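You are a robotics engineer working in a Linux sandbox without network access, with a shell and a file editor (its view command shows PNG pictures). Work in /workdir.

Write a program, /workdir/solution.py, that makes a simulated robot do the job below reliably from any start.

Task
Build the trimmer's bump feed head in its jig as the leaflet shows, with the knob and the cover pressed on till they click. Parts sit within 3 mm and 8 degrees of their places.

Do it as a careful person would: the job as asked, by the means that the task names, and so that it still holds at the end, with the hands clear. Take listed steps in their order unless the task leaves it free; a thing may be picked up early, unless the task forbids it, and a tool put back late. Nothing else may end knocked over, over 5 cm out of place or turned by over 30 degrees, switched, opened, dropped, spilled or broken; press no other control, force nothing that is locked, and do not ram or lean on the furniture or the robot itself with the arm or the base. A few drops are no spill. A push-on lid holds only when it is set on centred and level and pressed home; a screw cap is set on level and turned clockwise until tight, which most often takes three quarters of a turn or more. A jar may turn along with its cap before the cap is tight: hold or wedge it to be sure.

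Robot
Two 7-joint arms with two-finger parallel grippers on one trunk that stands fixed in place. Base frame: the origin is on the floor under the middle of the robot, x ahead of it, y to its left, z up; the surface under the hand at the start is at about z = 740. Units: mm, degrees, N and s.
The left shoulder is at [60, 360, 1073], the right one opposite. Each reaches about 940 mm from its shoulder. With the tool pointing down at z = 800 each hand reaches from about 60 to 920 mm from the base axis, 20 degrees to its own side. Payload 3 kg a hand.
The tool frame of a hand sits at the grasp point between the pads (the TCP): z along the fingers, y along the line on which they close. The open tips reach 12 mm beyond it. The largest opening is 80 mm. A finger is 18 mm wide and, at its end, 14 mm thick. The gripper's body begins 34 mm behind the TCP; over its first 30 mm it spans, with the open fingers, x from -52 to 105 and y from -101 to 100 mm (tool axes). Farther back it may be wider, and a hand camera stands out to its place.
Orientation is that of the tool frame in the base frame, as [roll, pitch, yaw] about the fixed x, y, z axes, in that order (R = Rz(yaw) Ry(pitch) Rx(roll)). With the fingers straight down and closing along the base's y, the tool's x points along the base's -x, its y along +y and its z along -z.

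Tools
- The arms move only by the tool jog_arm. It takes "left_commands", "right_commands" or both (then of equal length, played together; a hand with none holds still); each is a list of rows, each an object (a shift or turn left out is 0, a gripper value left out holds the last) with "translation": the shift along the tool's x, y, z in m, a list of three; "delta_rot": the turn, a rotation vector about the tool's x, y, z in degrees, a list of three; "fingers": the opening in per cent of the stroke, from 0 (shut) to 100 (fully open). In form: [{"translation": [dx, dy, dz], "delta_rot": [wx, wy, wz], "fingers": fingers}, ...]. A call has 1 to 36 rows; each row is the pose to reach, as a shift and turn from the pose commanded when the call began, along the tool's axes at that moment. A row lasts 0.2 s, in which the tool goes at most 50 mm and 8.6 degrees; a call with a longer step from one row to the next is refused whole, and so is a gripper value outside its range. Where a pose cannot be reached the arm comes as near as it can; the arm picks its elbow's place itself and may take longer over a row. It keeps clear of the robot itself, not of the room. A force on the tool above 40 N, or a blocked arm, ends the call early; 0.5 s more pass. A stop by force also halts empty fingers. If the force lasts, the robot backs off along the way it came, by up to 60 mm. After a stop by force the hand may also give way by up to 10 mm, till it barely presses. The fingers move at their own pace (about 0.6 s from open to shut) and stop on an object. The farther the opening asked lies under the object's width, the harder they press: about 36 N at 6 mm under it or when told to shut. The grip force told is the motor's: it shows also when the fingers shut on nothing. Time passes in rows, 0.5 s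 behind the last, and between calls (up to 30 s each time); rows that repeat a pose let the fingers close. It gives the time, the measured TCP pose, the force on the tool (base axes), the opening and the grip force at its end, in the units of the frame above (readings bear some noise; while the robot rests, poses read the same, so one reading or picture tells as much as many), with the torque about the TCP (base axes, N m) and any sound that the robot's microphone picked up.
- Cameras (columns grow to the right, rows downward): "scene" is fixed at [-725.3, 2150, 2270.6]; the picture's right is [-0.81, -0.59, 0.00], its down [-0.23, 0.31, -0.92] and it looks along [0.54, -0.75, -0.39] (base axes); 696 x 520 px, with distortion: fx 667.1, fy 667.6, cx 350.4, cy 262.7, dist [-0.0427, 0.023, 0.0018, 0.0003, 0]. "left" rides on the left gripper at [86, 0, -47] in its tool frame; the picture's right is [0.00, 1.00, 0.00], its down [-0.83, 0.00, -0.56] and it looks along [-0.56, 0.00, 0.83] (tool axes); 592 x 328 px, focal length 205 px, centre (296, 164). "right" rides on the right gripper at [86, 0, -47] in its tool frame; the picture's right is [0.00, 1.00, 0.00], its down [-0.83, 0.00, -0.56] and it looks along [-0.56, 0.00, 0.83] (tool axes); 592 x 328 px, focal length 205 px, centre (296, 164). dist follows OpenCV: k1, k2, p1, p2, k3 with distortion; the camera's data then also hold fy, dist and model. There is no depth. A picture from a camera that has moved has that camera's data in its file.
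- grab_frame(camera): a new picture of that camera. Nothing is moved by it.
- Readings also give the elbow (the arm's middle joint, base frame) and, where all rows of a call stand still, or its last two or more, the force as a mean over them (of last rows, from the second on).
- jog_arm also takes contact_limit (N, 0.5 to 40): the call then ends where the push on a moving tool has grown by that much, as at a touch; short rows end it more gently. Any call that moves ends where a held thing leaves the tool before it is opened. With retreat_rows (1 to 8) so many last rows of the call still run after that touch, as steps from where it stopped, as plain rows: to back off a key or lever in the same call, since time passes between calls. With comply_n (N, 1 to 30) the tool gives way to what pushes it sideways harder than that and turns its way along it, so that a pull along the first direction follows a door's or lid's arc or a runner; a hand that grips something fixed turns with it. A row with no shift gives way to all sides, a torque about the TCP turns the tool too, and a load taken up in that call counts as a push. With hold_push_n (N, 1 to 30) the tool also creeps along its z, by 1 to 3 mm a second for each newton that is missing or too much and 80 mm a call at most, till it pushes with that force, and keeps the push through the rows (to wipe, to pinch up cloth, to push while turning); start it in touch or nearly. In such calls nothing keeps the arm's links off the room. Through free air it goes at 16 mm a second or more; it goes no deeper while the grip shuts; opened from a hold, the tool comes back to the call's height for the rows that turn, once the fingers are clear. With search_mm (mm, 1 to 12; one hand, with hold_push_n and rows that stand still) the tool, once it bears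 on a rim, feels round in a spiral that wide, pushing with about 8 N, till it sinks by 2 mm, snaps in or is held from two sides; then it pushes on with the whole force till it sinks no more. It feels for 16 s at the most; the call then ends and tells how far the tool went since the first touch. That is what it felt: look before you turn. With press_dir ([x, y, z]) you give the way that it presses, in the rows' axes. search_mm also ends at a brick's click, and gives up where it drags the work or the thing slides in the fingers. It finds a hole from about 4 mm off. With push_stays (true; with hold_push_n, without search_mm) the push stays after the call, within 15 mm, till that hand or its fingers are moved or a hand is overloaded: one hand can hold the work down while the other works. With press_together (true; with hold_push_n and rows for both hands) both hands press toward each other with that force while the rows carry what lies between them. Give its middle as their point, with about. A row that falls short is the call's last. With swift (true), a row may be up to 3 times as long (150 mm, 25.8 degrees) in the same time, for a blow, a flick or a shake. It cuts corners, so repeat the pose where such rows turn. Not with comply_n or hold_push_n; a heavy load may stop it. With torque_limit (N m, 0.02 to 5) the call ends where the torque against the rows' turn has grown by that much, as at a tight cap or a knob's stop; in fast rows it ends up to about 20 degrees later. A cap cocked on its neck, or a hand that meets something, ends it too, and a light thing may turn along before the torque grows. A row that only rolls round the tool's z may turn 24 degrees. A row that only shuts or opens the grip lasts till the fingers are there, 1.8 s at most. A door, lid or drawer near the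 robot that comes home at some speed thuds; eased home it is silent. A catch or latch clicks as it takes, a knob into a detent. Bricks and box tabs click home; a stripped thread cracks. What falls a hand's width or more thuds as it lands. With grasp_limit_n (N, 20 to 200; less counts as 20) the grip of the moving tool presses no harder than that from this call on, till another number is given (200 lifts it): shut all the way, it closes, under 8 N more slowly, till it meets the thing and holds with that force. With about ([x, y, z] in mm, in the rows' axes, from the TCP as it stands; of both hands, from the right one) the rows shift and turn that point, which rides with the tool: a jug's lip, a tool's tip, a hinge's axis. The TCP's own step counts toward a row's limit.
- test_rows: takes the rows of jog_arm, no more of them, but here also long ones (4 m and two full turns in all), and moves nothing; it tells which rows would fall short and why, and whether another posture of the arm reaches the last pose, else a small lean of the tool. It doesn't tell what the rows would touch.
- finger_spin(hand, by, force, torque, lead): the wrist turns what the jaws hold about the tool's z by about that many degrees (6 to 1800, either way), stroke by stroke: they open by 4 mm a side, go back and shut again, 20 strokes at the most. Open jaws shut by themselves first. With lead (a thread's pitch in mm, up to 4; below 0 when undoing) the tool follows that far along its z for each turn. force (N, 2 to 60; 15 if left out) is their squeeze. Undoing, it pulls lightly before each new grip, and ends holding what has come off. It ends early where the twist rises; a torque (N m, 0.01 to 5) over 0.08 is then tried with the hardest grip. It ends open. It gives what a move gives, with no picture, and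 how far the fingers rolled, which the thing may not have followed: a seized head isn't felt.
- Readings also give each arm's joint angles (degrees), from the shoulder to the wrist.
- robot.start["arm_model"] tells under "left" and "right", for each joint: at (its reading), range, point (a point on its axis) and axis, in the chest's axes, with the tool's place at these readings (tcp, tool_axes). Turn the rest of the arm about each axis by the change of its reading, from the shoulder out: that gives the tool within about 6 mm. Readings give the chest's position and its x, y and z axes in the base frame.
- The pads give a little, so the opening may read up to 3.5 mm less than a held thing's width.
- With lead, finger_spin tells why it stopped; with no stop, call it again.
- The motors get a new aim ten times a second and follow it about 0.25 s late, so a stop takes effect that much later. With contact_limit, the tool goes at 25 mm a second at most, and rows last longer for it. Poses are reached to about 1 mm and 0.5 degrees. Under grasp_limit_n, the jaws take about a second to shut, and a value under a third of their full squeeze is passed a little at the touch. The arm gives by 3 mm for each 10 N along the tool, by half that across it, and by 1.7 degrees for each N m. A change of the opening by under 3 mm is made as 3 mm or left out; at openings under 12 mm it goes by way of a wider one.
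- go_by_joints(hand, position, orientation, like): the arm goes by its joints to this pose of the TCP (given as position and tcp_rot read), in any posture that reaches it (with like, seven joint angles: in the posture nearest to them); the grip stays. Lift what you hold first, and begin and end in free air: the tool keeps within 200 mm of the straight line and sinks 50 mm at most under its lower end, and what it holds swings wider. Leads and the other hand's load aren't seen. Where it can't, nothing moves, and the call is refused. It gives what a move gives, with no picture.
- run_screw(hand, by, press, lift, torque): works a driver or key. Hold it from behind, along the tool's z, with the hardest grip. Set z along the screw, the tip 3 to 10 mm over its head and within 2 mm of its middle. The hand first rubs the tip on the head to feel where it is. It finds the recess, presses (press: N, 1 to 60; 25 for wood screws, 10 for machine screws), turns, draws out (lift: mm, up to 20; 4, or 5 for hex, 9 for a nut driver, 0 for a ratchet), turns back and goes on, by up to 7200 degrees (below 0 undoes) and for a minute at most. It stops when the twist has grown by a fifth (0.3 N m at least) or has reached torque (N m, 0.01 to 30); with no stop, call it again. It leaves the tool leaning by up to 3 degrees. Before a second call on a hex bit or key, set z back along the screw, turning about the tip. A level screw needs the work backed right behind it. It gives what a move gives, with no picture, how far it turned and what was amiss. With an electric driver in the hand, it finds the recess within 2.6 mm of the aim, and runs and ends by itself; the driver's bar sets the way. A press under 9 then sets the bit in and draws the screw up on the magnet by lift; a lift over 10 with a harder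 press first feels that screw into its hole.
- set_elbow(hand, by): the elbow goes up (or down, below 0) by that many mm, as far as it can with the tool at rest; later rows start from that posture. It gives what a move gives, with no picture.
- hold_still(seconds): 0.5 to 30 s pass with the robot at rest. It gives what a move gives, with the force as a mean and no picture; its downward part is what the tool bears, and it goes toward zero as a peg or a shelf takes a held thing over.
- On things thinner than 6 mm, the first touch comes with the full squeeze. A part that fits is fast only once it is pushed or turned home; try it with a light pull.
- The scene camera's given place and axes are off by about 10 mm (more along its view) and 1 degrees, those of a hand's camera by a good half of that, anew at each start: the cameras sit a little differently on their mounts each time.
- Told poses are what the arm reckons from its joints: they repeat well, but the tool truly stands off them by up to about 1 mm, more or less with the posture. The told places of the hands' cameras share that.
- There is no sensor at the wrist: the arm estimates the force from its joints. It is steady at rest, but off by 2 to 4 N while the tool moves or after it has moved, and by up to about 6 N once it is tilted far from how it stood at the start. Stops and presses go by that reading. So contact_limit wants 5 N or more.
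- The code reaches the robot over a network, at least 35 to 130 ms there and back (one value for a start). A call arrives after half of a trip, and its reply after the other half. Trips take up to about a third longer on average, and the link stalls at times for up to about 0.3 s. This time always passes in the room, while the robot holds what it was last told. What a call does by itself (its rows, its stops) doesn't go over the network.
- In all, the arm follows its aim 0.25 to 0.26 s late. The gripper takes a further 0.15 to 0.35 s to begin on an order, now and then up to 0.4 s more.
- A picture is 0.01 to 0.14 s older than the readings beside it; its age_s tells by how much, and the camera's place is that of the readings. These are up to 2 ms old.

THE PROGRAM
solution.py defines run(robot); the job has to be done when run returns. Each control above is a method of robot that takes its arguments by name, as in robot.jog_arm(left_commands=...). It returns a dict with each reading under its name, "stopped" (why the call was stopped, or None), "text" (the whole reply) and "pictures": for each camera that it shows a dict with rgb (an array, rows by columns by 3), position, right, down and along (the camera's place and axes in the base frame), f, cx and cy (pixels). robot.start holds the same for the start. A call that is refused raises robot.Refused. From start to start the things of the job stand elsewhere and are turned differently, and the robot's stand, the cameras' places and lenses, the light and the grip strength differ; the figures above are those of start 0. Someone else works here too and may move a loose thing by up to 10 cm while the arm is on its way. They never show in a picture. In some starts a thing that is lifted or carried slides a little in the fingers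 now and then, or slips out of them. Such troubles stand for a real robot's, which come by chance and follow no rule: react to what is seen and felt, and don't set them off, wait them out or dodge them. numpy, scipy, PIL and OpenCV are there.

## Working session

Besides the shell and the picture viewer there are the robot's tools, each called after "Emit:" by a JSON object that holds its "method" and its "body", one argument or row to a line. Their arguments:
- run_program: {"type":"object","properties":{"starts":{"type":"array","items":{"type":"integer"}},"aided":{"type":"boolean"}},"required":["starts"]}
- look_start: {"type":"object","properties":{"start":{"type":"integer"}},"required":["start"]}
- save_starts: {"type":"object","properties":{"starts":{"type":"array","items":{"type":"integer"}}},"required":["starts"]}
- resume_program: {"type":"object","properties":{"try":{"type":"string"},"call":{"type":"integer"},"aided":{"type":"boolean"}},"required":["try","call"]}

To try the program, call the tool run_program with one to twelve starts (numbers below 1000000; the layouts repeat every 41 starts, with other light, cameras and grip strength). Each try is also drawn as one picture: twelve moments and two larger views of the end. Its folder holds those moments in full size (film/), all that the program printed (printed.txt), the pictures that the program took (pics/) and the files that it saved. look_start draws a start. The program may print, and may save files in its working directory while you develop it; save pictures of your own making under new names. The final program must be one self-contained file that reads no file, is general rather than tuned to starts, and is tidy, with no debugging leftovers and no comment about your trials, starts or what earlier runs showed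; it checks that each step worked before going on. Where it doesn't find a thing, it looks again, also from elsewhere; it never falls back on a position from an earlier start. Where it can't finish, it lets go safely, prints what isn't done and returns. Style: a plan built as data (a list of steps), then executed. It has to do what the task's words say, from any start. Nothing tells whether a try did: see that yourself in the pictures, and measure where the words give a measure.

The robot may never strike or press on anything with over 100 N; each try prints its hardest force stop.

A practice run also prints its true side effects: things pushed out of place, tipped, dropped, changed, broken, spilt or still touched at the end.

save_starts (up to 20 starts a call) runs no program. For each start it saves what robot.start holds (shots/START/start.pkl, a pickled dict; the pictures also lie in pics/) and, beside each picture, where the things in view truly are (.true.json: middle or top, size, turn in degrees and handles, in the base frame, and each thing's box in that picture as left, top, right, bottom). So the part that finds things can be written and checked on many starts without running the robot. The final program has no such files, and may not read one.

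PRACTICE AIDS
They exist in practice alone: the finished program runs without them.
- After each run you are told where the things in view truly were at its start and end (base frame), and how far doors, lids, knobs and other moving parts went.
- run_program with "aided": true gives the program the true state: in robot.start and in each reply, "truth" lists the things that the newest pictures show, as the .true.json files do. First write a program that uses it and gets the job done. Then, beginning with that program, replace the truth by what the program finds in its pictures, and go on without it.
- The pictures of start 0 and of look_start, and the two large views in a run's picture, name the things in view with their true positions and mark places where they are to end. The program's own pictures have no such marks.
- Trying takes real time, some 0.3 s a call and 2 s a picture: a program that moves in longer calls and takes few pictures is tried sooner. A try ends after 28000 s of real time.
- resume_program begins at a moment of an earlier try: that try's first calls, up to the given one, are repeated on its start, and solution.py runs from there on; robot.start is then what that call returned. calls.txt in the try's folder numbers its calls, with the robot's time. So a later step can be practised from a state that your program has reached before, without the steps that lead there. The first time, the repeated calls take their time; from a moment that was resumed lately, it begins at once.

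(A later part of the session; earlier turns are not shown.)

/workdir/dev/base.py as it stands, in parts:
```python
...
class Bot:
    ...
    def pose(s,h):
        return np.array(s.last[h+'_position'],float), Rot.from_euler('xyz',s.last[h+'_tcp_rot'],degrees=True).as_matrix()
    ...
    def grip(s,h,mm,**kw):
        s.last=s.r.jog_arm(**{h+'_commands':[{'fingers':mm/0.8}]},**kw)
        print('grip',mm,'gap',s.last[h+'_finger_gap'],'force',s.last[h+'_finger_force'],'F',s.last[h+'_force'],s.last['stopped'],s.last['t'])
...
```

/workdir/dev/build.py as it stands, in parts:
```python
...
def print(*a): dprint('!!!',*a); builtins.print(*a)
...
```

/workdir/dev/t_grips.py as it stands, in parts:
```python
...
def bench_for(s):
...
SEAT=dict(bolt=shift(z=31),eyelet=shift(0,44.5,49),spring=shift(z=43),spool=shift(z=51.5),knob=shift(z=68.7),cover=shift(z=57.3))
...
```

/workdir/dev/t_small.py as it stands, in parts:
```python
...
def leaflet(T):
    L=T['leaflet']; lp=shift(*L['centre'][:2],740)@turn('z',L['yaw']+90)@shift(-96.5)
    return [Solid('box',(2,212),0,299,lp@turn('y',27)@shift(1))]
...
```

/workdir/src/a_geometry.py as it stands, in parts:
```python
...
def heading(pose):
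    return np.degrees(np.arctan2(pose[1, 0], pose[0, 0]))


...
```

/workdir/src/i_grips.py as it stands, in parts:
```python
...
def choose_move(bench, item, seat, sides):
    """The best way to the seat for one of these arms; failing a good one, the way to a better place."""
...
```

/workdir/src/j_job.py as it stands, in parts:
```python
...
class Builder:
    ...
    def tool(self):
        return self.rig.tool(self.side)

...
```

```bash
cd /workdir && cat src/d_models.py src/g_parts.py; cat dev/show.py dev/t_why.py dev/fake.py
```

```text
from c_vision import *  # DEV


# ---------------------------------------------------------------- the kit

def rounds(*sizes, at=np.eye(4)):
    return [Solid("round", radius, z0, z1, at) for radius, z0, z1 in sizes]


def mirrored(size, z0, z1, x, y):
    return [Solid("box", size, z0, z1, shift(*at)) for at in {(x, y), (-x, y), (x, -y), (-x, -y)}]


# The kit's frame has its origin on the table under the housing, and x points to the leaflet.
BOARD = [Solid("box", (100, 240), 2, 14, shift(20))]
FIXTURES = [*rounds((34, 14, 30), (21, 30, 34), at=shift(50, -180)), *rounds((15.3, 14, 18), at=shift(-30, -105)),
            *rounds((8.2, 14, 36), at=shift(-35, 95)), *rounds((9, 14, 22), at=shift(65, 95)),
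            *rounds((11.2, 14, 20), at=shift(55, 180)), Solid("box", (33, 33), 14, 26),
            *(Solid("box", (12.6, 7.6), 14, 17.3, shift(-35, y)) for y in (150, 205))]
HOUSING = [Solid("round", 46, 27, 58.5, bore=43, slit=13), *rounds((43, 28, 31), (9.5, 31, 40.3)),
           *mirrored((3.6, 1.4), 27, 58, 9.95, 44), *mirrored((6.35, 1.4), 27, 40.5, 0, 44),
           *mirrored((2.7, 1.4), 43, 57, 46.7, 12.2)]

# A part's frame has its origin in the part's middle, and the kit's axes once the part is fitted.
BOLT = [Solid("hexagon", 7.5, 5.5, 16), *rounds((3.9, -16, 5.5))]
EYELET = [*mirrored((9, 1.1), -9, 9.2, 0, 3.05), Solid("box", (6, 1.95), -9, 9),
          *rounds((2.6, -4.15, 4.15), at=turn("x", 90))]
SPRING = [Solid("round", 12.5, -13, 13, bore=10.5)]
SPOOL = rounds((37, -18.3, -16.5), (34.7, -16.5, 1.7), (37, 1.7, 4.1), (17, 4.1, 18.2))
KNOB = rounds((26, -13.2, -10.4), (21.9, -10.4, 8.9), (19.5, 8.9, 12.8))
COVER = [Solid("round", 46, 1.2, 2.8, bore=23), Solid("round", 27.8, 2.8, 13.7, bore=23),
         *mirrored((1.45, 10.2), -13.5, 2.8, 47.75, 0)]

# The leaflet is a tent card; its frame has its origin at the middle of its front foot.
SHEET = turn("y", 27)
LEAFLET = [Solid("box", (2, 212), 0, 299, SHEET @ shift(1)), Solid("box", (2, 212), 0, 273, shift(193) @ turn("y", -12.5)),
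           Solid("box", (25, 205), 0, 190, shift(135)), Solid("box", (96, 212), 0, 3, shift(97))]
from f_finding import *  # DEV


# ---------------------------------------------------------------- finding the parts

def foreignness(view):
    return ramp(view.tint(*FOREIGN), 0.02, 0.1)


def purpleness(view):
    return ramp(view.tint(*FOREIGN), 0.24, 0.34)


def greyness(view):
    return foreignness(view) * (1 - purpleness(view))


def darkness(view):
    return greyness(view) * ramp(view.rgb.mean(2), 140, 80)


@dataclass
class Faces:
    """Two opposite faces by which a part is held."""

    yaws: tuple  # the directions of the line between them
    width: float
    half: float  # half their breadth
    heights: tuple
    slant: float = 0  # so held, the part may be let go with this much tilt, and settles upright


@dataclass(eq=False)
class Kind:
    """A kind of part: how it looks and how it is held."""

    name: str
    model: list
    period: int  # the turn about its axis after which it is the same again; 0 if it is round
    faces: list  # it is fitted by the first of these
    tips: float  # how low the fingertips may reach while it is fitted
    squeeze: float
    count: int = 1
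    flips: tuple = (np.eye(4),)  # turns that leave it the same, end for end
    paint: object = None  # a large part's colour,
    disc: tuple = ()  # and the radii between which it shows
    skin: tuple = ()  # a metal part's surface,
    blur: float = 0.5
    wire: tuple = ()  # its coils,
    rests: tuple = ()  # and the ways it rests on a level top: a pose, and the yaws to try


ALL_ROUND = range(0, 180, 15)
END_FOR_END = (np.eye(4), turn("y", 180))
KINDS = {kind.name: kind for kind in (
    Kind("cover", COVER, 180, [Faces(yaws, 55.6, 2, (2.8, 13.7)) for yaws in ((90, 75, 105, 60, 120), ALL_ROUND)], 4.2, 22,
         paint=purpleness, disc=(25, 45)),
    Kind("spool", SPOOL, 0, [Faces(ALL_ROUND, 34, 2, (4.1, 18.2))], 6.2, 40, paint=darkness, disc=(0, 34)),
    Kind("knob", KNOB, 0, [Faces(ALL_ROUND, 43.8, 2, (-10.4, 8.9))], -4.5, 45, paint=greyness, disc=(0, 20)),
    Kind("bolt", BOLT, 60, [Faces((30, 90, 150), 13, 3.7, (5.5, 16)), Faces((0, 60, 120), 14.5, 2, (5.5, 16), 2)], 10, 30,
         skin=skin(BOLT, 0.7),
         rests=((shift(z=16), range(0, 60, 20)), (shift(z=6) @ turn("x", 83), range(0, 360, 20)))),
    Kind("eyelet", EYELET, 180, [Faces((90,), 8.3, 9, (-9, 9), 24), Faces((0,), 18, 4.1, (-9, 9), 15)], 0, 30,
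         count=2, flips=END_FOR_END, skin=skin(EYELET[:3], 0.5), blur=0.4,
         rests=((shift(z=9), range(0, 180, 15)), (shift(z=9) @ turn("y", 90), range(0, 180, 15)),
                (shift(z=4.15) @ turn("x", 90), range(0, 180, 18)))),
    Kind("spring", SPRING, 0, [Faces(ALL_ROUND, 25, 2, (-13, 13), 20)], 0, 25, flips=END_FOR_END,
         skin=skin([Solid("round", 12.2, -12.8, 12.8, bore=11.2)], 1.0), blur=1.3,
         wire=join([Solid("round", 11.6, z - 2.4, z + 2.4).edges(2) for z in (-9.6, 0, 9.6)]),
         rests=((shift(z=13), (0,)), (shift(z=12.5) @ turn("x", 90), range(0, 180, 20)))))}


def lowest(kind, pose):
    return apply(pose, cloud(kind.model, 3))[:, 2].min()


def highest(kind, pose):
    return apply(pose, cloud(kind.model, 3))[:, 2].max()


def floor_height(ground, points):
    """The height of the ground's highest top under each point."""
    heights = np.full(points.shape[:-1], TABLE)
    for solid in ground:
        level = points * [1, 1, 0] + solid.pose[:3, 3] * [0, 0, 1]
        heights = np.where(solid.distance(level) < 0, np.maximum(heights, solid.pose[2, 3] + solid.half), heights)
    return heights


def layers(views, paint, known, table, heights, step):
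    """Cells in level layers over the table (its outline), and how surely the views show this paint in each."""
    xs, ys = (np.arange(low, high, step) for low, high in zip(table.min(0), table.max(0)))
    cells = np.array([chart(np.eye(4), xs, ys, TABLE + z) for z in heights], np.float32)
    total = count = 0
    for view in views:
        free = ~view.covered(known, 3)
        weight = np.minimum(260 ** 2 / ((cells - np.float32(view.eye())) ** 2).sum(-1), 1.5)
        values = lookup(np.dstack([paint(view) * free, free]), view.project(cells))
        total, count = total + weight * values[..., 0], count + weight * values[..., 1]
    return cells, np.float32(total / (count + 0.4)) * within(table, cells[0])


def peaks(cells, match, least, apart, count):
    found = []
    while match.max() > least and len(found) < count:
        found.append(cells.reshape(-1, 3)[match.argmax()].astype(float))
        match.ndim > 1 and print('   peak', round(float(match.max()), 2), found[-1].round())  # DEV
        match[np.linalg.norm((cells - found[-1])[..., :2], axis=-1) < apart] = 0
    return found


def spot_large(views, kind, known, table):
    """Places with a disc of this part's size and colour, the clearest first."""
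    step = 3
    cells, maps = layers(views, kind.paint, known, table, range(16, 58, 6), step)
    radius = np.linalg.norm(chart(np.eye(4), span(66, step), span(66, step), 0), axis=2)
    inside = (radius >= kind.disc[0]) & (radius < kind.disc[1])
    rim = (radius > kind.disc[1] + 6) & (radius < kind.disc[1] + 18)
    match = np.array([cv2.filter2D(layer, -1, np.float32(inside / inside.sum() - rim / rim.sum())) for layer in maps])
    return peaks(cells, match, 0.2, 50, 3)


def spot_small(views, known, ground, table, count):
    """Places where something small shines, the clearest first."""
    cells, maps = layers(views, foreignness, known, table, range(6, 54, 4), 2)
    match = ndimage.gaussian_filter(maps, (0, 1.5, 1.5)) - 0.8 * ndimage.uniform_filter(maps, (0, 25, 25))
    likely = match > 0.15
    over = cells[likely][:, 2] - floor_height(ground, cells[likely])
    match[likely] *= (over > 3) & (over < 37) & (distance(known, cells[likely] - [0, 0, 0.5] * over[:, None]) > 2)
    return peaks(cells, match, 0.15, 24, count)


def turn_by_lugs(views, kind, pose, others):
    """The pose turned a little about its axis, so that the edges of the part's lugs fit best."""
    lugs, body = ([solid for solid in kind.model if (solid.kind == "box") == box] for box in (True, False))
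    poses = [pose @ turn("z", yaw) for yaw in span(7, 0.5)]
    return max(poses, key=lambda pose: score(views, lugs, pose, [*others, *placed(body, pose)]))


def measure_large(views, kind, spot, others):
    """How well the part fits near the spot, and its pose; it may lean on something."""
    body = [solid for solid in kind.model if solid.kind == "round"]
    leans = [np.zeros(3)] + [size * turn("z", way)[:3, 0] for size in (10, 20) for way in range(0, 360, 600 // size)]
    poses = [nudge(shift(*spot), np.r_[0, 0, 0, lean]) for lean in leans]
    tries = scan(views, body, poses, grid(span(9, 3), span(9, 3), np.arange(-15, 7, 3)), others, 2.0)[:3]
    tries = [fit(views, body, pose, TILTING, (4, 3, 2), others) for _, pose in tries]
    pose = max(tries, key=lambda pose: score(views, body, pose, others))
    if kind.period:
        poses = np.array([pose @ turn("z", yaw) for yaw in range(0, kind.period, 3)])
        lugs = np.vstack([solid.edges(3)[0] for solid in kind.model if solid.kind == "box"])
        painted, _ = top_map(views, [kind.paint(view) for view in views], [1 - view.blocked for view in views],
                             apply(poses, lugs))
        pose = turn_by_lugs(views, kind, poses[painted.mean(1).argmax()], others)
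    pose = fit(views, kind.model, pose, ANY_WAY if kind.period else TILTING, (2.5, 1.5), others)
    return score(views, kind.model, pose, others), pose


def measure_small(views, kinds, spot, ground, others):
    """For each way that a part of these kinds may rest near the spot: how well it fits, the kind and the pose."""
    places = grid(spot[0] + span(10.5, 1.5), spot[1] + span(10.5, 1.5), [0])
    places[:, 2] = floor_height(ground, places)
    middle = np.r_[spot[:2], np.median(places[:, 2])]
    gleams = [Gleam(view, middle + [0, 0, 14], others) for view in views]
    offsets, results = np.array([shift(*place) for place in places - middle]), []
    for kind in kinds:
        for rest, yaws in kind.rests:
            tries = []
            for yaw in yaws:
                pose = shift(*middle) @ turn("z", yaw) @ rest
                match = likeness(gleams, kind, pose, ground)(offsets @ pose)
                tries.append((match.max(), offsets[match.argmax()] @ pose))
            quality, pose = polish(gleams, kind, max(tries, key=lambda entry: entry[0])[1], ground)
            sunk = distance(ground, apply(pose, kind.skin[0])).min() < -3
            results.append((quality - 0.2 * sunk, kind, pose))
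    return results


def measure_held(view, kind, hold, gap):
    """A large part's pose in the tool frame, and how well it fits; it may have slid or tipped in the fingers."""
    views = [view.from_hand(min((gap + 1.2) / kind.faces[0].width, 1))]
    body = [solid for solid in kind.model if solid.kind == "round"]
    poses = [nudge(hold, [0, 0, 0, 0, tip, 0]) for tip in span(12, 6)]
    tries = scan(views, body, poses, grid(span(4, 2), [0], np.arange(-2, 9, 2)), blur=2.0)
    holds = [fit(views, body, pose, TILTING, (5, 3, 2)) for _, pose in tries[:2]]
    holds.append(fit(views, body, shift(*(tries[0][1] - hold)[:3, 3]) @ hold, (0, 1, 2), (6, 4, 3, 2)))
    hold = holds[np.argmax([score(views, body, pose) * bias for pose, bias in zip(holds, (1, 1, 1.15))])]
    if kind.period:
        hold = fit(views, kind.model, turn_by_lugs(views, kind, hold, []), RAISED, (2, 1.5))
    return score(views, kind.model, hold), hold


def middle_of_fingers(view, gap):
    """How far along the tool's y the fingers stand off their middle, by the mirror likeness of their edges."""
    points, offsets = grid([9], np.arange(max(gap / 2 - 6, 1), gap / 2 + 18, 0.4), np.arange(-14, 15, 0.5)), span(3.5, 0.1)
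    one, other = (lookup(view.edge_field(0.8), view.project(apply(view.tool, side + offsets[:, None, None] * [0, 1, 0])))
                  for side in (points, points * [1, -1, 1]))
    return offsets[(one * other * [1, -1]).sum((1, 2)).argmax()]
from data import *
from j_job import *
def run_log(name):
    f=sorted(glob.glob(f'/workdir/runs/*{name}/data.pkl'))[-1]; log=pickle.load(open(f,'rb'))
    for e in log:
        e['pic']['rgb']=cv2.imdecode(e['pic']['rgb'],1); e['view']=View(e['pic'],e['tool'],e['gap'],e['mount'],e['gains'][e['side']])
    return log
def dots(v,sets,zoom=2):
    im=cv2.resize(np.clip(v.rgb,0,255).astype(np.uint8),None,fx=zoom,fy=zoom,interpolation=cv2.INTER_CUBIC)
    for solids,others,col in sets:
        for u in v.project(v.outline(solids,4,others)[0]):
            q=(u+.5)*zoom-.5; cv2.circle(im,(int(q[0]*4),int(q[1]*4)),4,col,-1,cv2.LINE_AA,2)
    return im
if __name__=='__main__':
    log=run_log(sys.argv[1]); ims=[]
    for e in log:
        if any(e['tag'].startswith(t) for t in sys.argv[2].split(',')):
            v=e['view']; sets=[]
            if 'hold' in e and len(sys.argv)>3:
                k=KINDS[e['tag'].split()[1]]; part=placed(k.model,e['tool']@e['hold']); sets=[(part,[],(255,0,0)),(placed(HOUSING,e['housing']),part,(0,255,0))]
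            im=dots(v,sets)[:,300:900].copy(); cv2.putText(im,e['tag'],(5,20),0,.7,(255,255,0),2); ims.append(im)
    sheet(ims[:6],3,'show')
from t_grips import *
for arg in sys.argv[1:]:
 s,n=arg.split(':'); s=int(s)
 b=bench_for(s)
 for it in [i for i in b.items if i.kind.name==n]:
  try: choose_move(b,it,SEAT[n],SIDES); continue
  except Trouble: pass
  print(s,n,'kit',b.kit[:3,3],round(heading(b.kit)),'part in kit',(inv(b.kit)@it.pose)[:3,3],'in leaflet',(inv(b.leaflet)@it.pose)[:3,3], 'axis',(inv(b.kit)@it.pose)[:3,2],'x',(inv(b.kit)@it.pose)[:3,0])
  print('     near:',[(o.kind.name,(inv(b.kit)@o.pose)[:3,3].round().tolist()) for o in b.items if o is not it and np.linalg.norm((o.pose-it.pose)[:3,3])<130])
  for name,ch in (('fit',grips(it,True)),('stand',grips(it,False)),('carry',carrying_grips(it) if tilt(it.pose)>45 else [])):
    if not ch: continue
    tools=np.array([g.tool for g in ch]); things=b.things(it); out=[]
    for side in SIDES:
        room=b.rig.hand_room(side,tools,SWEPT_BODY,things).min(1)
        c=tool_costs(b,side,tools,np.array([g.opening for g in ch]),it)[1]; c0=tool_costs(b,side,tools,np.array([g.opening for g in ch]),it,False)[1]
        out+=[side,'body ok',(room>3.5).sum(),'best room',room.max().round(1),'arm ok',np.isfinite(c0).sum(),'fingers ok',np.isfinite(c).sum()]
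    print('   ',name,len(ch),*out)
import sys,pickle,time; sys.path.insert(0,'/workdir/src')
from b_motion import *
np.set_printoptions(suppress=True,precision=1,linewidth=200)
def fake(s):
    class R: start=pickle.load(open(f'/workdir/shots/{s}/start.pkl','rb'))
    rig=Rig(R); rig.state=dict(rig.state); return rig
def setq(rig,side,q):
    T=rig.arms[side].forward(q[None])[0][0]; rig.state[side+'_joint angles']=q*rig.arms[side].signs; rig.state[side+'_position']=T[:3,3]; rig.state[side+'_tcp_rot']=Rotation.from_matrix(T[:3,:3]).as_euler('xyz',degrees=True)
```

```bash
cd /workdir && head -70 runs/025_start34/log.txt | cut -c1-220; ls runs/025_start34
```

```text
[0 t0] ===== put the bolt into its socket
kit 1.71 0.39
leaflet 0.37
tries [0.54]
calibrated right [-5.6  6.9 -1.7  0.2  0.3  0.1] [655.  -29.3 740.6] -179.9 0.54
tries [0.5]
calibrated left [ 7.6  1.8 -4.7  0.3 -0.4  0.1] [654.9 -30.5 739.7] -179.9 0.5
leaflet 0.57
   peak 0.64 [681. 195. 762.]
   made out cover 0.46 [679.  193.8 760.8] 9 111
   peak 0.78 [ 600. -210.  774.]
   peak 0.26 [546.  45. 762.]
   made out spool 0.6 [ 600.4 -209.5  773.2] 0 0
   peak 0.8 [543.  45. 774.]
   peak 0.47 [654. 105. 768.]
   peak 0.46 [ 513. -240.  756.]
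   made out knob 0.56 [544.8  44.6 766.5] 0 0
   peak 0.83 [605.  74. 786.]
   peak 0.75 [ 509. -262.  746.]
   peak 0.72 [ 515. -226.  750.]
   peak 0.59 [647. 102. 766.]
   peak 0.45 [ 501. -206.  774.]
   peak 0.26 [663. 120. 758.]
   peak 0.23 [1005. -252.  762.]
   made out bolt 0.88 [604.8  73.6 769.7] 0 56 [0.88 0.49 0.63 0.63 0.6  0.36 0.43] 4
   made out eyelet 0.76 [ 508.8 -258.5  745.3] 90 83 [0.38 0.55 0.44 0.51 0.76 0.52 0.59] 4
   made out eyelet 0.85 [ 511.9 -230.3  745.2] 90 1 [0.37 0.62 0.54 0.59 0.85 0.62 0.65] 4
   made out spring 0.89 [653.6 104.6 768.3] 0 1 [0.39 0.43 0.44 0.46 0.54 0.89 0.69] 4
   made out bolt 0.85 [604.8  72.7 768.8] 0 -4 [0.85 0.38 0.5  0.5  0.39 0.34 0.4 ] 3
   move left 0 1.9
[71 t134] prepared bolt left fit 1.9 tool [-180.    0.  116.] TRUE-est [0.2 0.3 0.3] yaw -34.0 tilt 0 (est yaw -3.5 tilt 0.0)
   confirm 1.0 0.74
[77 t150] gripped 12.2 off [ 0.1 -0.1  0.5] TRUE-est [0.2 0.3 0.3] yaw -34.0 tilt 2 (est yaw -3.5 tilt 0.0)
[81 t155] in hand -0.9 TRUE-est [-0.5  0.7 -1.6] yaw 30.0 tilt 0 (est yaw 59.8 tilt 0.1)
housing [-0.1  0.2  0. ] -0.0 0.41
[81 t155]     TRUE-est [0.2 0.3 0.4] yaw 90.0 tilt 0 (est yaw -180.0 tilt 0.0)
[83 t161]    sunk 2.0 off [ 0.1 -1.3] TRUE-est [-1.1  0.8 -1.7] yaw 30.0 tilt 0 (est yaw 60.3 tilt 0.0)
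[88 t168] pressed 1.3 TRUE-est [0.2 0.3 0.3] yaw 30.0 tilt 0 (est yaw 60.0 tilt 0.0)
[89 t169] ===== put an eyelet into the left slot
   made out eyelet 0.86 [ 511.9 -229.7  745.3] 90 1 [0.53 0.57 0.86 0.56 0.62] 3
   move right 4 inf
   move left 4 inf
   move right 11 inf
   move left 11 inf
!!! To put an eyelet into the left slot, it tries again: no grip is found for the eyelet.
   made out eyelet 0.84 [ 511.9 -229.7  743.7] 90 0 [0.55 0.62 0.84 0.53 0.64] 3
   move right 4 inf
   move left 4 inf
   move right 11 inf
   move left 11 inf
!!! To put an eyelet into the left slot, it tries again: no grip is found for the eyelet.
   made out eyelet 0.87 [ 511.9 -229.5  744.6] 90 0 [0.56 0.62 0.87 0.57 0.6 ] 3
   move right 4 inf
   move left 4 inf
   move right 11 inf
   move left 11 inf
!!! To put an eyelet into the left slot, it tries again: no grip is found for the eyelet.
   made out eyelet 0.85 [ 511.9 -229.5  745. ] 90 1 [0.57 0.63 0.85 0.6  0.64] 3
   move right 4 inf
   move left 4 inf
   move right 11 inf
   move left 11 inf
!!! To put an eyelet into the left slot, it tries again: no grip is found for the eyelet.
   made out eyelet 0.83 [ 511.7 -229.9  745.7] 90 0 [0.54 0.57 0.83 0.53 0.61] 3
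   move right 4 inf
   move left 4 inf
   move right 11 inf
   move left 11 inf
!!! To put an eyelet into the left slot, it tries again: no grip is found for the eyelet.
   made out eyelet 0.85 [ 511.9 -229.5  745. ] 90 0 [0.57 0.61 0.85 0.55 0.6 ] 3
calls.txt
data.pkl
film
film.png
log.txt
pics
printed.txt
solution.py
```

```bash
cd /workdir/dev && python3 show.py 025_start34 "close eyelet" && cat t_grips.py data.py
```

```text
from fake import *
from i_grips import *
import json,glob,data
def truth(s):
    th={}
    for f in glob.glob(f'/workdir/shots/{s}/pics/*.true.json'):
        for t in json.load(open(f))['things']: th[(t['name'],tuple(t['centre']))]=t
    return list(th.values())
LEAF={}
for s in data.good():
    L=data.truths(data.load(s))['leaflet']; LEAF[s%41]=L
def part_pose(t):
    if 'bolt' in t['name'] and t['tilt']>45: return shift(*t['centre'])@turn('z',90+{178:178,-134:140,-177:-177,-94:0}[int(t['yaw'])])@turn('x',83)
    n=t['name'].split()[-1]; c=shift(*t['centre']); h=t['foot_top_z'][1]-t['foot_top_z'][0]
    if n in('bolt','spring') and t['tilt']>45: return c@turn('z',t['yaw']+(0 if n=='spring' else 0))@turn('x',t['tilt'])
    if n=='eyelet' and t['tilt']==90: return c@turn('z',t['yaw']+90)@(turn('y',90) if h>15 else turn('x',90))
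    return c@turn('z',t['yaw']+90)@turn('x',t['tilt'] if t['tilt']<45 else 0)
def bench_for(s):
    rig=fake(s); b=Bench(rig); T=truth(s); H=[t for t in T if 'housing' in t['name']][0]
    b.kit=shift(*H['centre'][:2],740)@turn('z',H['yaw']+90); b.housing={x:b.kit for x in SIDES}; b.ground=placed(BOARD+FIXTURES,b.kit); b.unseen=[]
    L=LEAF.get(s) or next((t for t in T if 'leaflet' in t['name']),None)
    b.leaflet=shift(*L['centre'][:2],740)@turn('z',L['yaw']+90)@shift(-96.5) if L else b.kit@shift(170,10)
    b.standing=placed(LEAFLET,b.leaflet)+[Solid('box',np.maximum(np.array([98,130])-i,50),0,h,b.kit@shift(0,-440)) for i,h in((0,65),(25,100),(45,132))]
    b.items=[Item(KINDS[n],part_pose(t),1.) for t in T for n in [t['name'].split()[-1]] if n in KINDS]
    for side in SIDES:
        q,c=rig.postures(side,(shift(*PARKING[side][0])@fingers_down())[None],hand_cloud(80),[]); setq(rig,side,q[0])
    return b
SEAT=dict(bolt=shift(z=31),eyelet=shift(0,44.5,49),spring=shift(z=43),spool=shift(z=51.5),knob=shift(z=68.7),cover=shift(z=57.3))
import h_bench,i_grips
h_bench.top_map=lambda v,a,b,c:(np.ones(c.shape[:-1]),0)
i_grips.print=lambda *a:None
def lean(T): return round(np.degrees(np.arctan2(T[2,0],-T[2,2])))
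if __name__=='__main__':
  for s in map(int,sys.argv[1:]):
    b=bench_for(s); out=[]
    for n in SEAT:
        for it in [i for i in b.items if i.kind.name==n]:
            t0=time.time(); it.side='left' if it.pose[1,3]>b.kit[1,3]/2 else 'right'; sides=sorted(SIDES,key=lambda x:x!=it.side); txt=n
            for _ in range(3):
              try:
                m=choose_move(b,it,SEAT[n],sides)
                if not m.side: raise Trouble
                txt+=f" {m.side[0]}{'F' if m.fitting else 'S'} c{m.cost:.1f} l{lean(m.grip.tool)}"
                if m.fitting: break
                txt+=f"{'' if m.grip.rest is not m.grip.slant else ' TIGHT%.1f'%m.grip.cost}>{lean(m.goal@inv(m.grip.hold))} r{tilt(m.grip.slant):.0f} @{m.goal[:3,3].round().astype(int)}"
                it.pose=m.goal@inv(m.grip.slant)@m.grip.rest; it.stood=True; it.side=m.side; sides=sorted(SIDES,key=lambda x:x!=it.side)
              except Trouble as e: txt+=' NONE!!!'; break
            out.append(txt+f" {time.time()-t0:.0f}s") if 'S' in txt or 'NONE' in txt or m.cost>6 else 0; b.items.remove(it)
    print(s,' | '.join(out),flush=True)
import sys,pickle,glob,time,os; sys.path.insert(0,'/workdir/src')
import numpy as np, cv2
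np.set_printoptions(suppress=True,precision=1,linewidth=200)
def sets():
    d={}
    for f in sorted(glob.glob('/workdir/runs/*/data.pkl')):
        d[int(f.split('start')[1].split('/')[0])]=f
    return d
def load(s):
    log=pickle.load(open(sets()[s],'rb'))
    for e in log: e['pic']['rgb']=cv2.imdecode(e['pic']['rgb'],1)
    return log
def truths(log):
    out={}
    for e in log:
        for t in e['truth']:
            key=t['name'].split()[-1]
            if key=='eyelet':
                old=[k for k in out if 'eyelet' in k]
                d=[np.linalg.norm(np.subtract(out[k]['centre'],t['centre'])) for k in old]
                key=old[int(np.argmin(d))] if d and (min(d)<5 or len(old)==2) else key+str(len(old))
            out[key]=t
    return out
def sheet(images,cols,name,scale=1):
    h=max(i.shape[0] for i in images); w=max(i.shape[1] for i in images)
    rows=(len(images)+cols-1)//cols
    S=np.zeros((rows*h,cols*w,3),np.uint8)
    for k,i in enumerate(images):
        if i.ndim==2: i=np.dstack([i]*3)
        S[k//cols*h:k//cols*h+i.shape[0],k%cols*w:k%cols*w+i.shape[1]]=i
    if scale!=1: S=cv2.resize(S,None,fx=scale,fy=scale,interpolation=cv2.INTER_AREA if scale<1 else cv2.INTER_CUBIC)
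    cv2.imwrite(f'/workdir/pics/{name}.png',S[:,:,::-1])
def good():
    return [s for s,f in sets().items() if os.path.getsize(f)>1e6]
def views(log,mounts=None):
    from c_vision import View
    mounts=mounts or {s:np.zeros(6) for s in ('left','right')}
    out=[]
    for e in log:
        v=View(e['pic'],e['tool'],e['gap'],mounts[e['side']]); v.tag=e['tag']; v.side=e['side']; v.truth=e['truth']; out.append(v)
    return out
def crop(v,p,half=40,zoom=2,img=None):
    u=v.project(np.array(p,float)); img=v.rgb if img is None else img
    M=np.array([[zoom,0,half*zoom-zoom*u[0]],[0,zoom,half*zoom-zoom*u[1]]],float)
    return cv2.warpAffine(img,M,(2*half*zoom,)*2,flags=cv2.INTER_CUBIC)
def cal(s,redo=False):
    """views with fitted mounts, truths, kit pose for each side"""
    import d_models as m
    log=load(s); T=truths(log); V=views(log); H=T['housing']; kit=m.shift(*H['centre'][:2],740)@m.turn('z',H['yaw']+90)
    f=f'/tmp/cal_{s}.pkl'
    if redo or not os.path.exists(f):
        out={}
        for side in m.SIDES:
            vs=[v for v in V if v.side==side and v.tag in('over','survey','housing')]
            k=m.fit(vs,m.BOARD+m.HOUSING[:1],kit,m.FLAT,(12,10,8,6,4),mount=vs[0].mount)
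            k=m.fit(vs,m.BOARD+m.HOUSING,k,m.RAISED,(3,2,1.5),mount=vs[0].mount)
            out[side]=(vs[0].mount.copy(),k)
        pickle.dump(out,open(f,'wb'))
    out=pickle.load(open(f,'rb'))
    for v in V: v.mount[:]=out[v.side][0]; v.kit=out[v.side][1]
    T['kit']=kit
    import f_finding as ff
    for side in m.SIDES:
        ov=[v for v in V if v.side==side and v.tag=='over']; g=ff.balance(ov,kit)
        for v in V:
            if v.side==side and v.tag!='over': v.rgb*=np.float32(g)
    return V,T
def draw(v,solids,p,half=60,zoom=4,others=(),sp=2,dots=True):
    u0=v.project(np.array(p,float)); im=np.clip(crop(v,p,half,zoom),0,255).astype(np.uint8)
    if dots:
      for u in v.project(v.outline(solids,sp,others)[0]):
        q=(u-u0+half)*zoom; cv2.circle(im,(int(q[0]*4),int(q[1]*4)),3,(0,255,0),-1,cv2.LINE_AA,2)
    return im
def truth_at(v,k,T):
    """the truth of part k as it was when view v was taken"""
    c=[t for t in v.truth if k.rstrip('01') in t['name']]
    return min(c,key=lambda t:np.linalg.norm(np.subtract(t['centre'],T[k]['centre']))) if c and 'eyelet' not in k else T[k]
def closeups(V,k,T):
    vs=[v for v in V if k in v.tag]
    return [v for v in vs if np.linalg.norm(np.subtract(truth_at(v,k,T)['centre'],T[k]['centre']))<2 and np.abs(v.project(np.array(T[k]['centre']))-[296,140]).max()<90]
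```

View /workdir/pics/show.png

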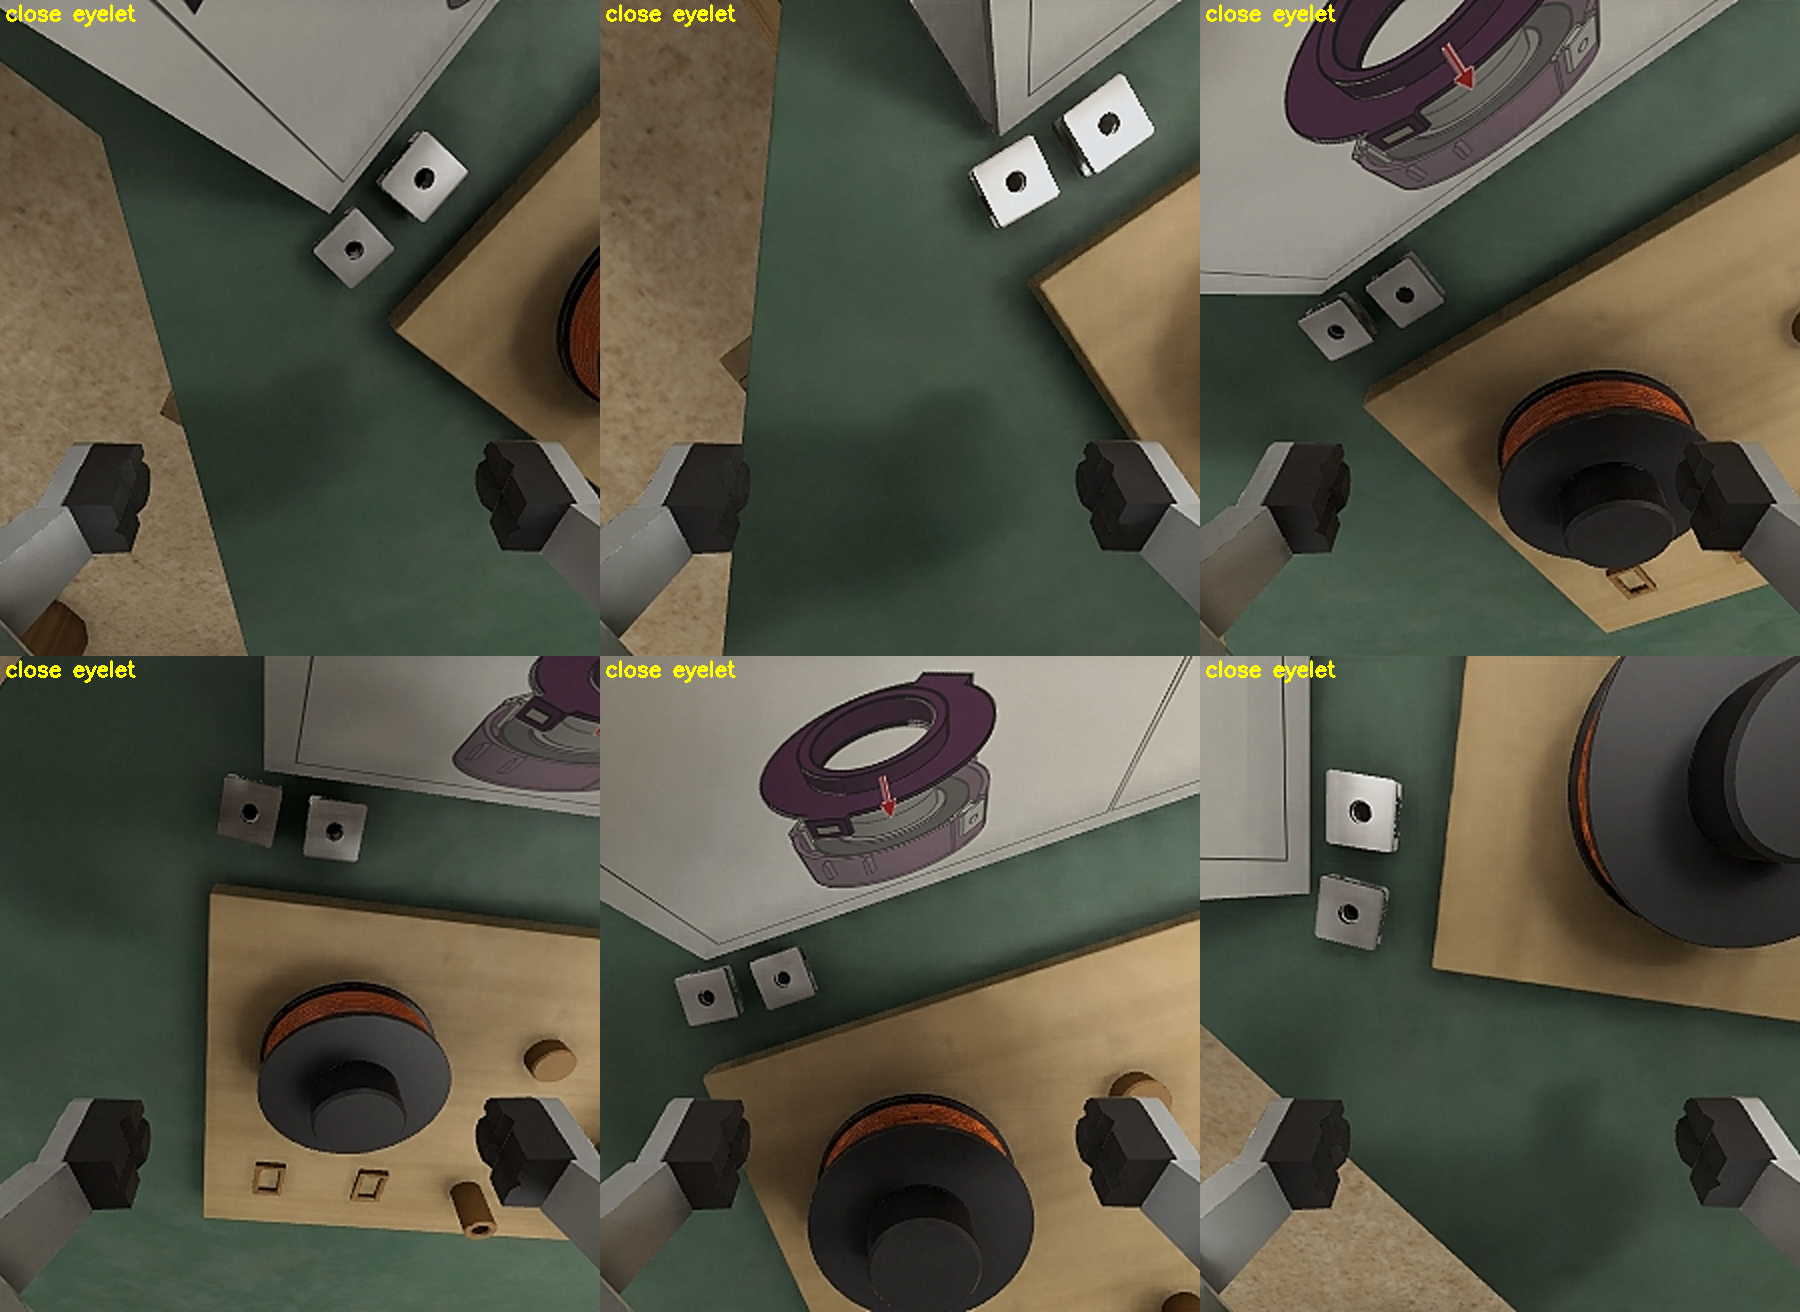

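```bash
cd /workdir/dev && ls ../shots | wc -l && cat > t_34.py <<'E'
from t_grips import *
s=int(sys.argv[1]); b=bench_for(s)
print('leaflet',b.leaflet[:3,3],heading(b.leaflet))
ey=[i for i in b.items if i.kind.name=='eyelet']
for order in (ey,ey[::-1]):
  keep=list(b.items)
  for it in order:
    it.side='right'; t0=time.time()
    m=choose_move(b,it,SEAT['eyelet'],['right','left'])
    print(it.pose[:3,3],m.side,round(m.cost,1),m.grip and Rotation.from_matrix(m.grip.tool[:3,:3]).as_euler('xyz',degrees=True),m.grip and m.grip.rest is m.grip.slant,round(time.time()-t0))
    b.items.remove(it)
  b.items=keep
E
python3 t_34.py 34
```

```text
44
leaflet [496.5 -45.  740. ] 180.0
[ 509. -259.  744.] right 21.7 [170. -30. 178.] True 4
[ 511. -231.  744.] right 19.2 [180.  10.  -6.] True 4
[ 511. -231.  744.] None inf None None 3
[ 509. -259.  744.] right 18.3 [180.  10.  -2.] True 4
```

```bash
cd /workdir && grep -n -B12 -A8 "STOPPED" runs/025_start24/log.txt | cut -c1-240 | head -60; echo ------; grep -n -B8 -A14 "force on the tool" runs/025_start35/log.txt | cut -c1-240 | head -60
```

```text
112-[284 t475] pressed 0.6 TRUE-est [1.4 2.6 0.3] yaw -24.0 tilt 0 (est yaw -60.0 tilt 0.0)
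113-[285 t476] ===== press the cover on
114-   made out cover 0.59 [ 653.3 -290.8  767.4] 0 76
115-   move right 0 1.7
116-[292 t484] prepared cover right fit 1.7 tool [-180.    0. -134.] TRUE-est [ 0.7  0.8 -0.4] yaw -14.0 tilt 0 (est yaw 76.3 tilt 0.2)
117-   confirm 0.52
118-[299 t495] gripped 52.6 off [ 0.1 -0.3  0.2] TRUE-est [ 0.7 -0.3  0.6] yaw -13.0 tilt 0 (est yaw 76.3 tilt 0.2)
119-[303 t501] in hand [-0.8 -0.8 -0.5] [-0.   0.  -3.4] 0.46 TRUE-est [ 0.9  0.1 -0.6] yaw -86.0 tilt 0 (est yaw 3.8 tilt 0.2)
120-housing [0.1 0.3 0. ] -0.0 0.45
121-[303 t501]     TRUE-est [ 0.6 -0.   0.1] yaw -90.0 tilt 0 (est yaw -0.0 tilt 0.0)
122-[305 t506]    sunk 2.8 off [ 0.2 -0.2] TRUE-est [ 0.4  0.2 -0.4] yaw -90.0 tilt 0 (est yaw -0.1 tilt 0.1)
123-      HEARD jog_arm ['heard: snap']
124:      STOPPED jog_arm stopped in row 7 (right hand): the force on the tool passed its limit at 49 N (the readings are from after the stop); the commanded pose is now the measured one
125-[306 t508] pushed -0.2 1 TRUE-est [ 0.6 -0.   1.4] yaw -90.0 tilt 0 (est yaw -0.0 tilt 0.0)
126-[311 t516] pressed 1.0 TRUE-est [ 0.6 -0.   1.4] yaw -90.0 tilt 0 (est yaw -0.0 tilt 0.0)
127-[314 t520] end
------
124-[312 t535]     TRUE-est [ 0.6 -0.9 -0.1] yaw -90.0 tilt 0 (est yaw 0.1 tilt 0.0)
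125-[314 t540]    sunk 1.5 off [0.1 0.7] TRUE-est [ 1.2 -0.3 -0.2] yaw -86.0 tilt 1 (est yaw -140.0 tilt 0.1)
126-[319 t548] pressed 0.3 TRUE-est [ 1.6 -0.9  0.3] yaw -86.0 tilt 0 (est yaw -139.9 tilt 0.0)
127-[320 t549] ===== press the knob on
128-   made out knob 0.63 [ 621.3 -115.9  767.4] 0 0
129-   move right 0 1.1
130-[330 t562] prepared knob right fit 1.1 tool [-180.    0. -165.] TRUE-est [-0.3  0.9 -0.4] yaw 37.0 tilt 0 (est yaw -0.0 tilt 0.4)
131-   confirm 0.57
132:      STOPPED jog_arm stopped in row 1 (right hand): the force on the tool passed its limit at 40 N (the readings are from after the stop); the commanded pose is now the measured one
133-[336 t572] gripped 42.8 off [ 0.2 -0.1 -0.6] TRUE-est [-0.3 -0.1  0.6] yaw 37.0 tilt 0 (est yaw -0.0 tilt 0.4)
134-[340 t577] in hand [-1.2  0.3 -2.8] [-0.  11.8 -0. ] 0.09 TRUE-est [-74.9 -92.4 -77.9] yaw 38.0 tilt 0 (est yaw -80.2 tilt 11.8)
135-!!! To press the knob on, it tries again: the knob does not sit right in the fingers.
136-[345 t585] put down -5.0 TRUE-est [ 106.6 -116.1   13.8] yaw 38.0 tilt 0 (est yaw 0.0 tilt 0.0)
137-[347 t588] let go TRUE-est [ 106.6 -116.1   13.8] yaw 38.0 tilt 0 (est yaw 0.0 tilt 0.0)
138-   made out knob 0.02 [522.8   7.1 750.9] 21 2
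139-[353 t593] survey False
140-   peak 0.5 [ 743. -199.  774.]
141-   made out cover 0.55 [ 745.5 -201.2  769.3] 0 -180
142-   peak 0.82 [ 620. -115.  774.]
143-   peak 0.22 [389. 302. 792.]
144-   made out knob 0.53 [ 621.5 -116.2  766.8] 0 0
145-   made out knob 0.64 [ 621.5 -115.9  767.4] 0 0
146-   move right 0 1.1
```

```bash
cd /workdir && sed -n '333,342p' runs/025_start35/calls.txt | cut -c1-260; echo; grep -n -B6 -A6 "does not reach" runs/025_start27/log.txt | cut -c1-220 | head -50; grep -n -B6 -A6 "does not reach" runs/025_start32/log.txt | cut -c1-220
```

```text
333 567.2 s grab_frame
334 568.2 s jog_arm
335 571.1 s jog_arm
336 572.0 s jog_arm
337 573.4 s jog_arm
338 574.3 s go_by_joints
339 577.2 s go_by_joints
340 577.2 s grab_frame
341 578.3 s jog_arm
342 581.1 s go_by_joints

48-[120 t219] put down 0.2 TRUE-est [ 0.  -0.9 -0.1] yaw -157.0 tilt 90 (est yaw 88.7 tilt 90.0)
49-[122 t222] let go TRUE-est [ 0.  -0.9 -0.1] yaw 5.0 tilt 90 (est yaw 88.7 tilt 90.0)
50-   made out eyelet 0.88 [494.7 -89.1 744.4] 90 89 [0.52 0.58 0.88 0.5  0.57] 3
51-   move left 4 11.5
52-   move right 4 14.4
53-[129 t229] prepared eyelet left stage 11.5 tool [180. -50. 179.] TRUE-est [ 0.3 -0.9 -0.1] yaw 5.0 tilt 90 (est yaw 88.7 tilt 90.0)
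54:!!! To put an eyelet into the left slot, it tries again: the left arm does not reach.
55-   made out eyelet 0.9 [495.  -88.9 744.6] 90 89 [0.49 0.55 0.9  0.49 0.55] 3
56-   move left 4 11.5
57-   move right 4 14.4
58-[138 t244] prepared eyelet left stage 11.5 tool [180. -50. 179.] TRUE-est [ 0.  -1.1 -0.1] yaw 5.0 tilt 90 (est yaw 88.7 tilt 90.0)
59:!!! To put an eyelet into the left slot, it tries again: the left arm does not reach.
60-   made out eyelet 0.87 [495.  -88.6 744.8] 90 -2 [0.5  0.55 0.87 0.5  0.57] 3
61-   move left 4 11.5
62-   move right 4 14.3
63-[147 t257] prepared eyelet left stage 11.5 tool [180. -50.  88.] TRUE-est [ 0.  -1.4 -0.1] yaw 5.0 tilt 90 (est yaw -2.3 tilt 90.0)
64-   confirm 1.0 0.82
65-[154 t272] gripped 17.4 off [0.2 0.7 0.1] TRUE-est [ 0.8 -2.4 -0.1] yaw 3.0 tilt 90 (est yaw -2.3 tilt 90.0)
47-[116 t216] put down -0.3 TRUE-est [-0.5 -0.4 -0.1] yaw -31.0 tilt 90 (est yaw 45.8 tilt 90.0)
48-[118 t219] let go TRUE-est [-0.5 -0.4 -0.1] yaw 120.0 tilt 90 (est yaw 45.8 tilt 90.0)
49-   made out eyelet 0.88 [475.   38.  744.8] 90 122 [0.5  0.57 0.88 0.54 0.56] 3
50-   move right 4 11.7
51-   move left 4 14.1
52-[124 t226] prepared eyelet right stage 11.7 tool [ 180.  -50. -148.] TRUE-est [-1.   0.  -0.1] yaw 120.0 tilt 90 (est yaw 121.5 tilt 90.0)
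53:!!! To put an eyelet into the left slot, it tries again: the right arm does not reach.
54-   made out eyelet 0.89 [475.2  38.2 743.9] 90 32 [0.52 0.57 0.89 0.54 0.59] 3
55-   move right 4 12.3
56-   move left 4 14.1
57-[133 t241] prepared eyelet right stage 12.3 tool [180. -50. 122.] TRUE-est [-1.2 -0.2 -0.1] yaw 120.0 tilt 90 (est yaw 31.5 tilt 90.0)
58-   confirm 1.0 0.79
59-[139 t255] gripped 17.5 off [ 0.9 -0.1 -0.1] TRUE-est [-1.  -0.4 -0.1] yaw 151.0 tilt 90 (est yaw 31.5 tilt 90.0)
```

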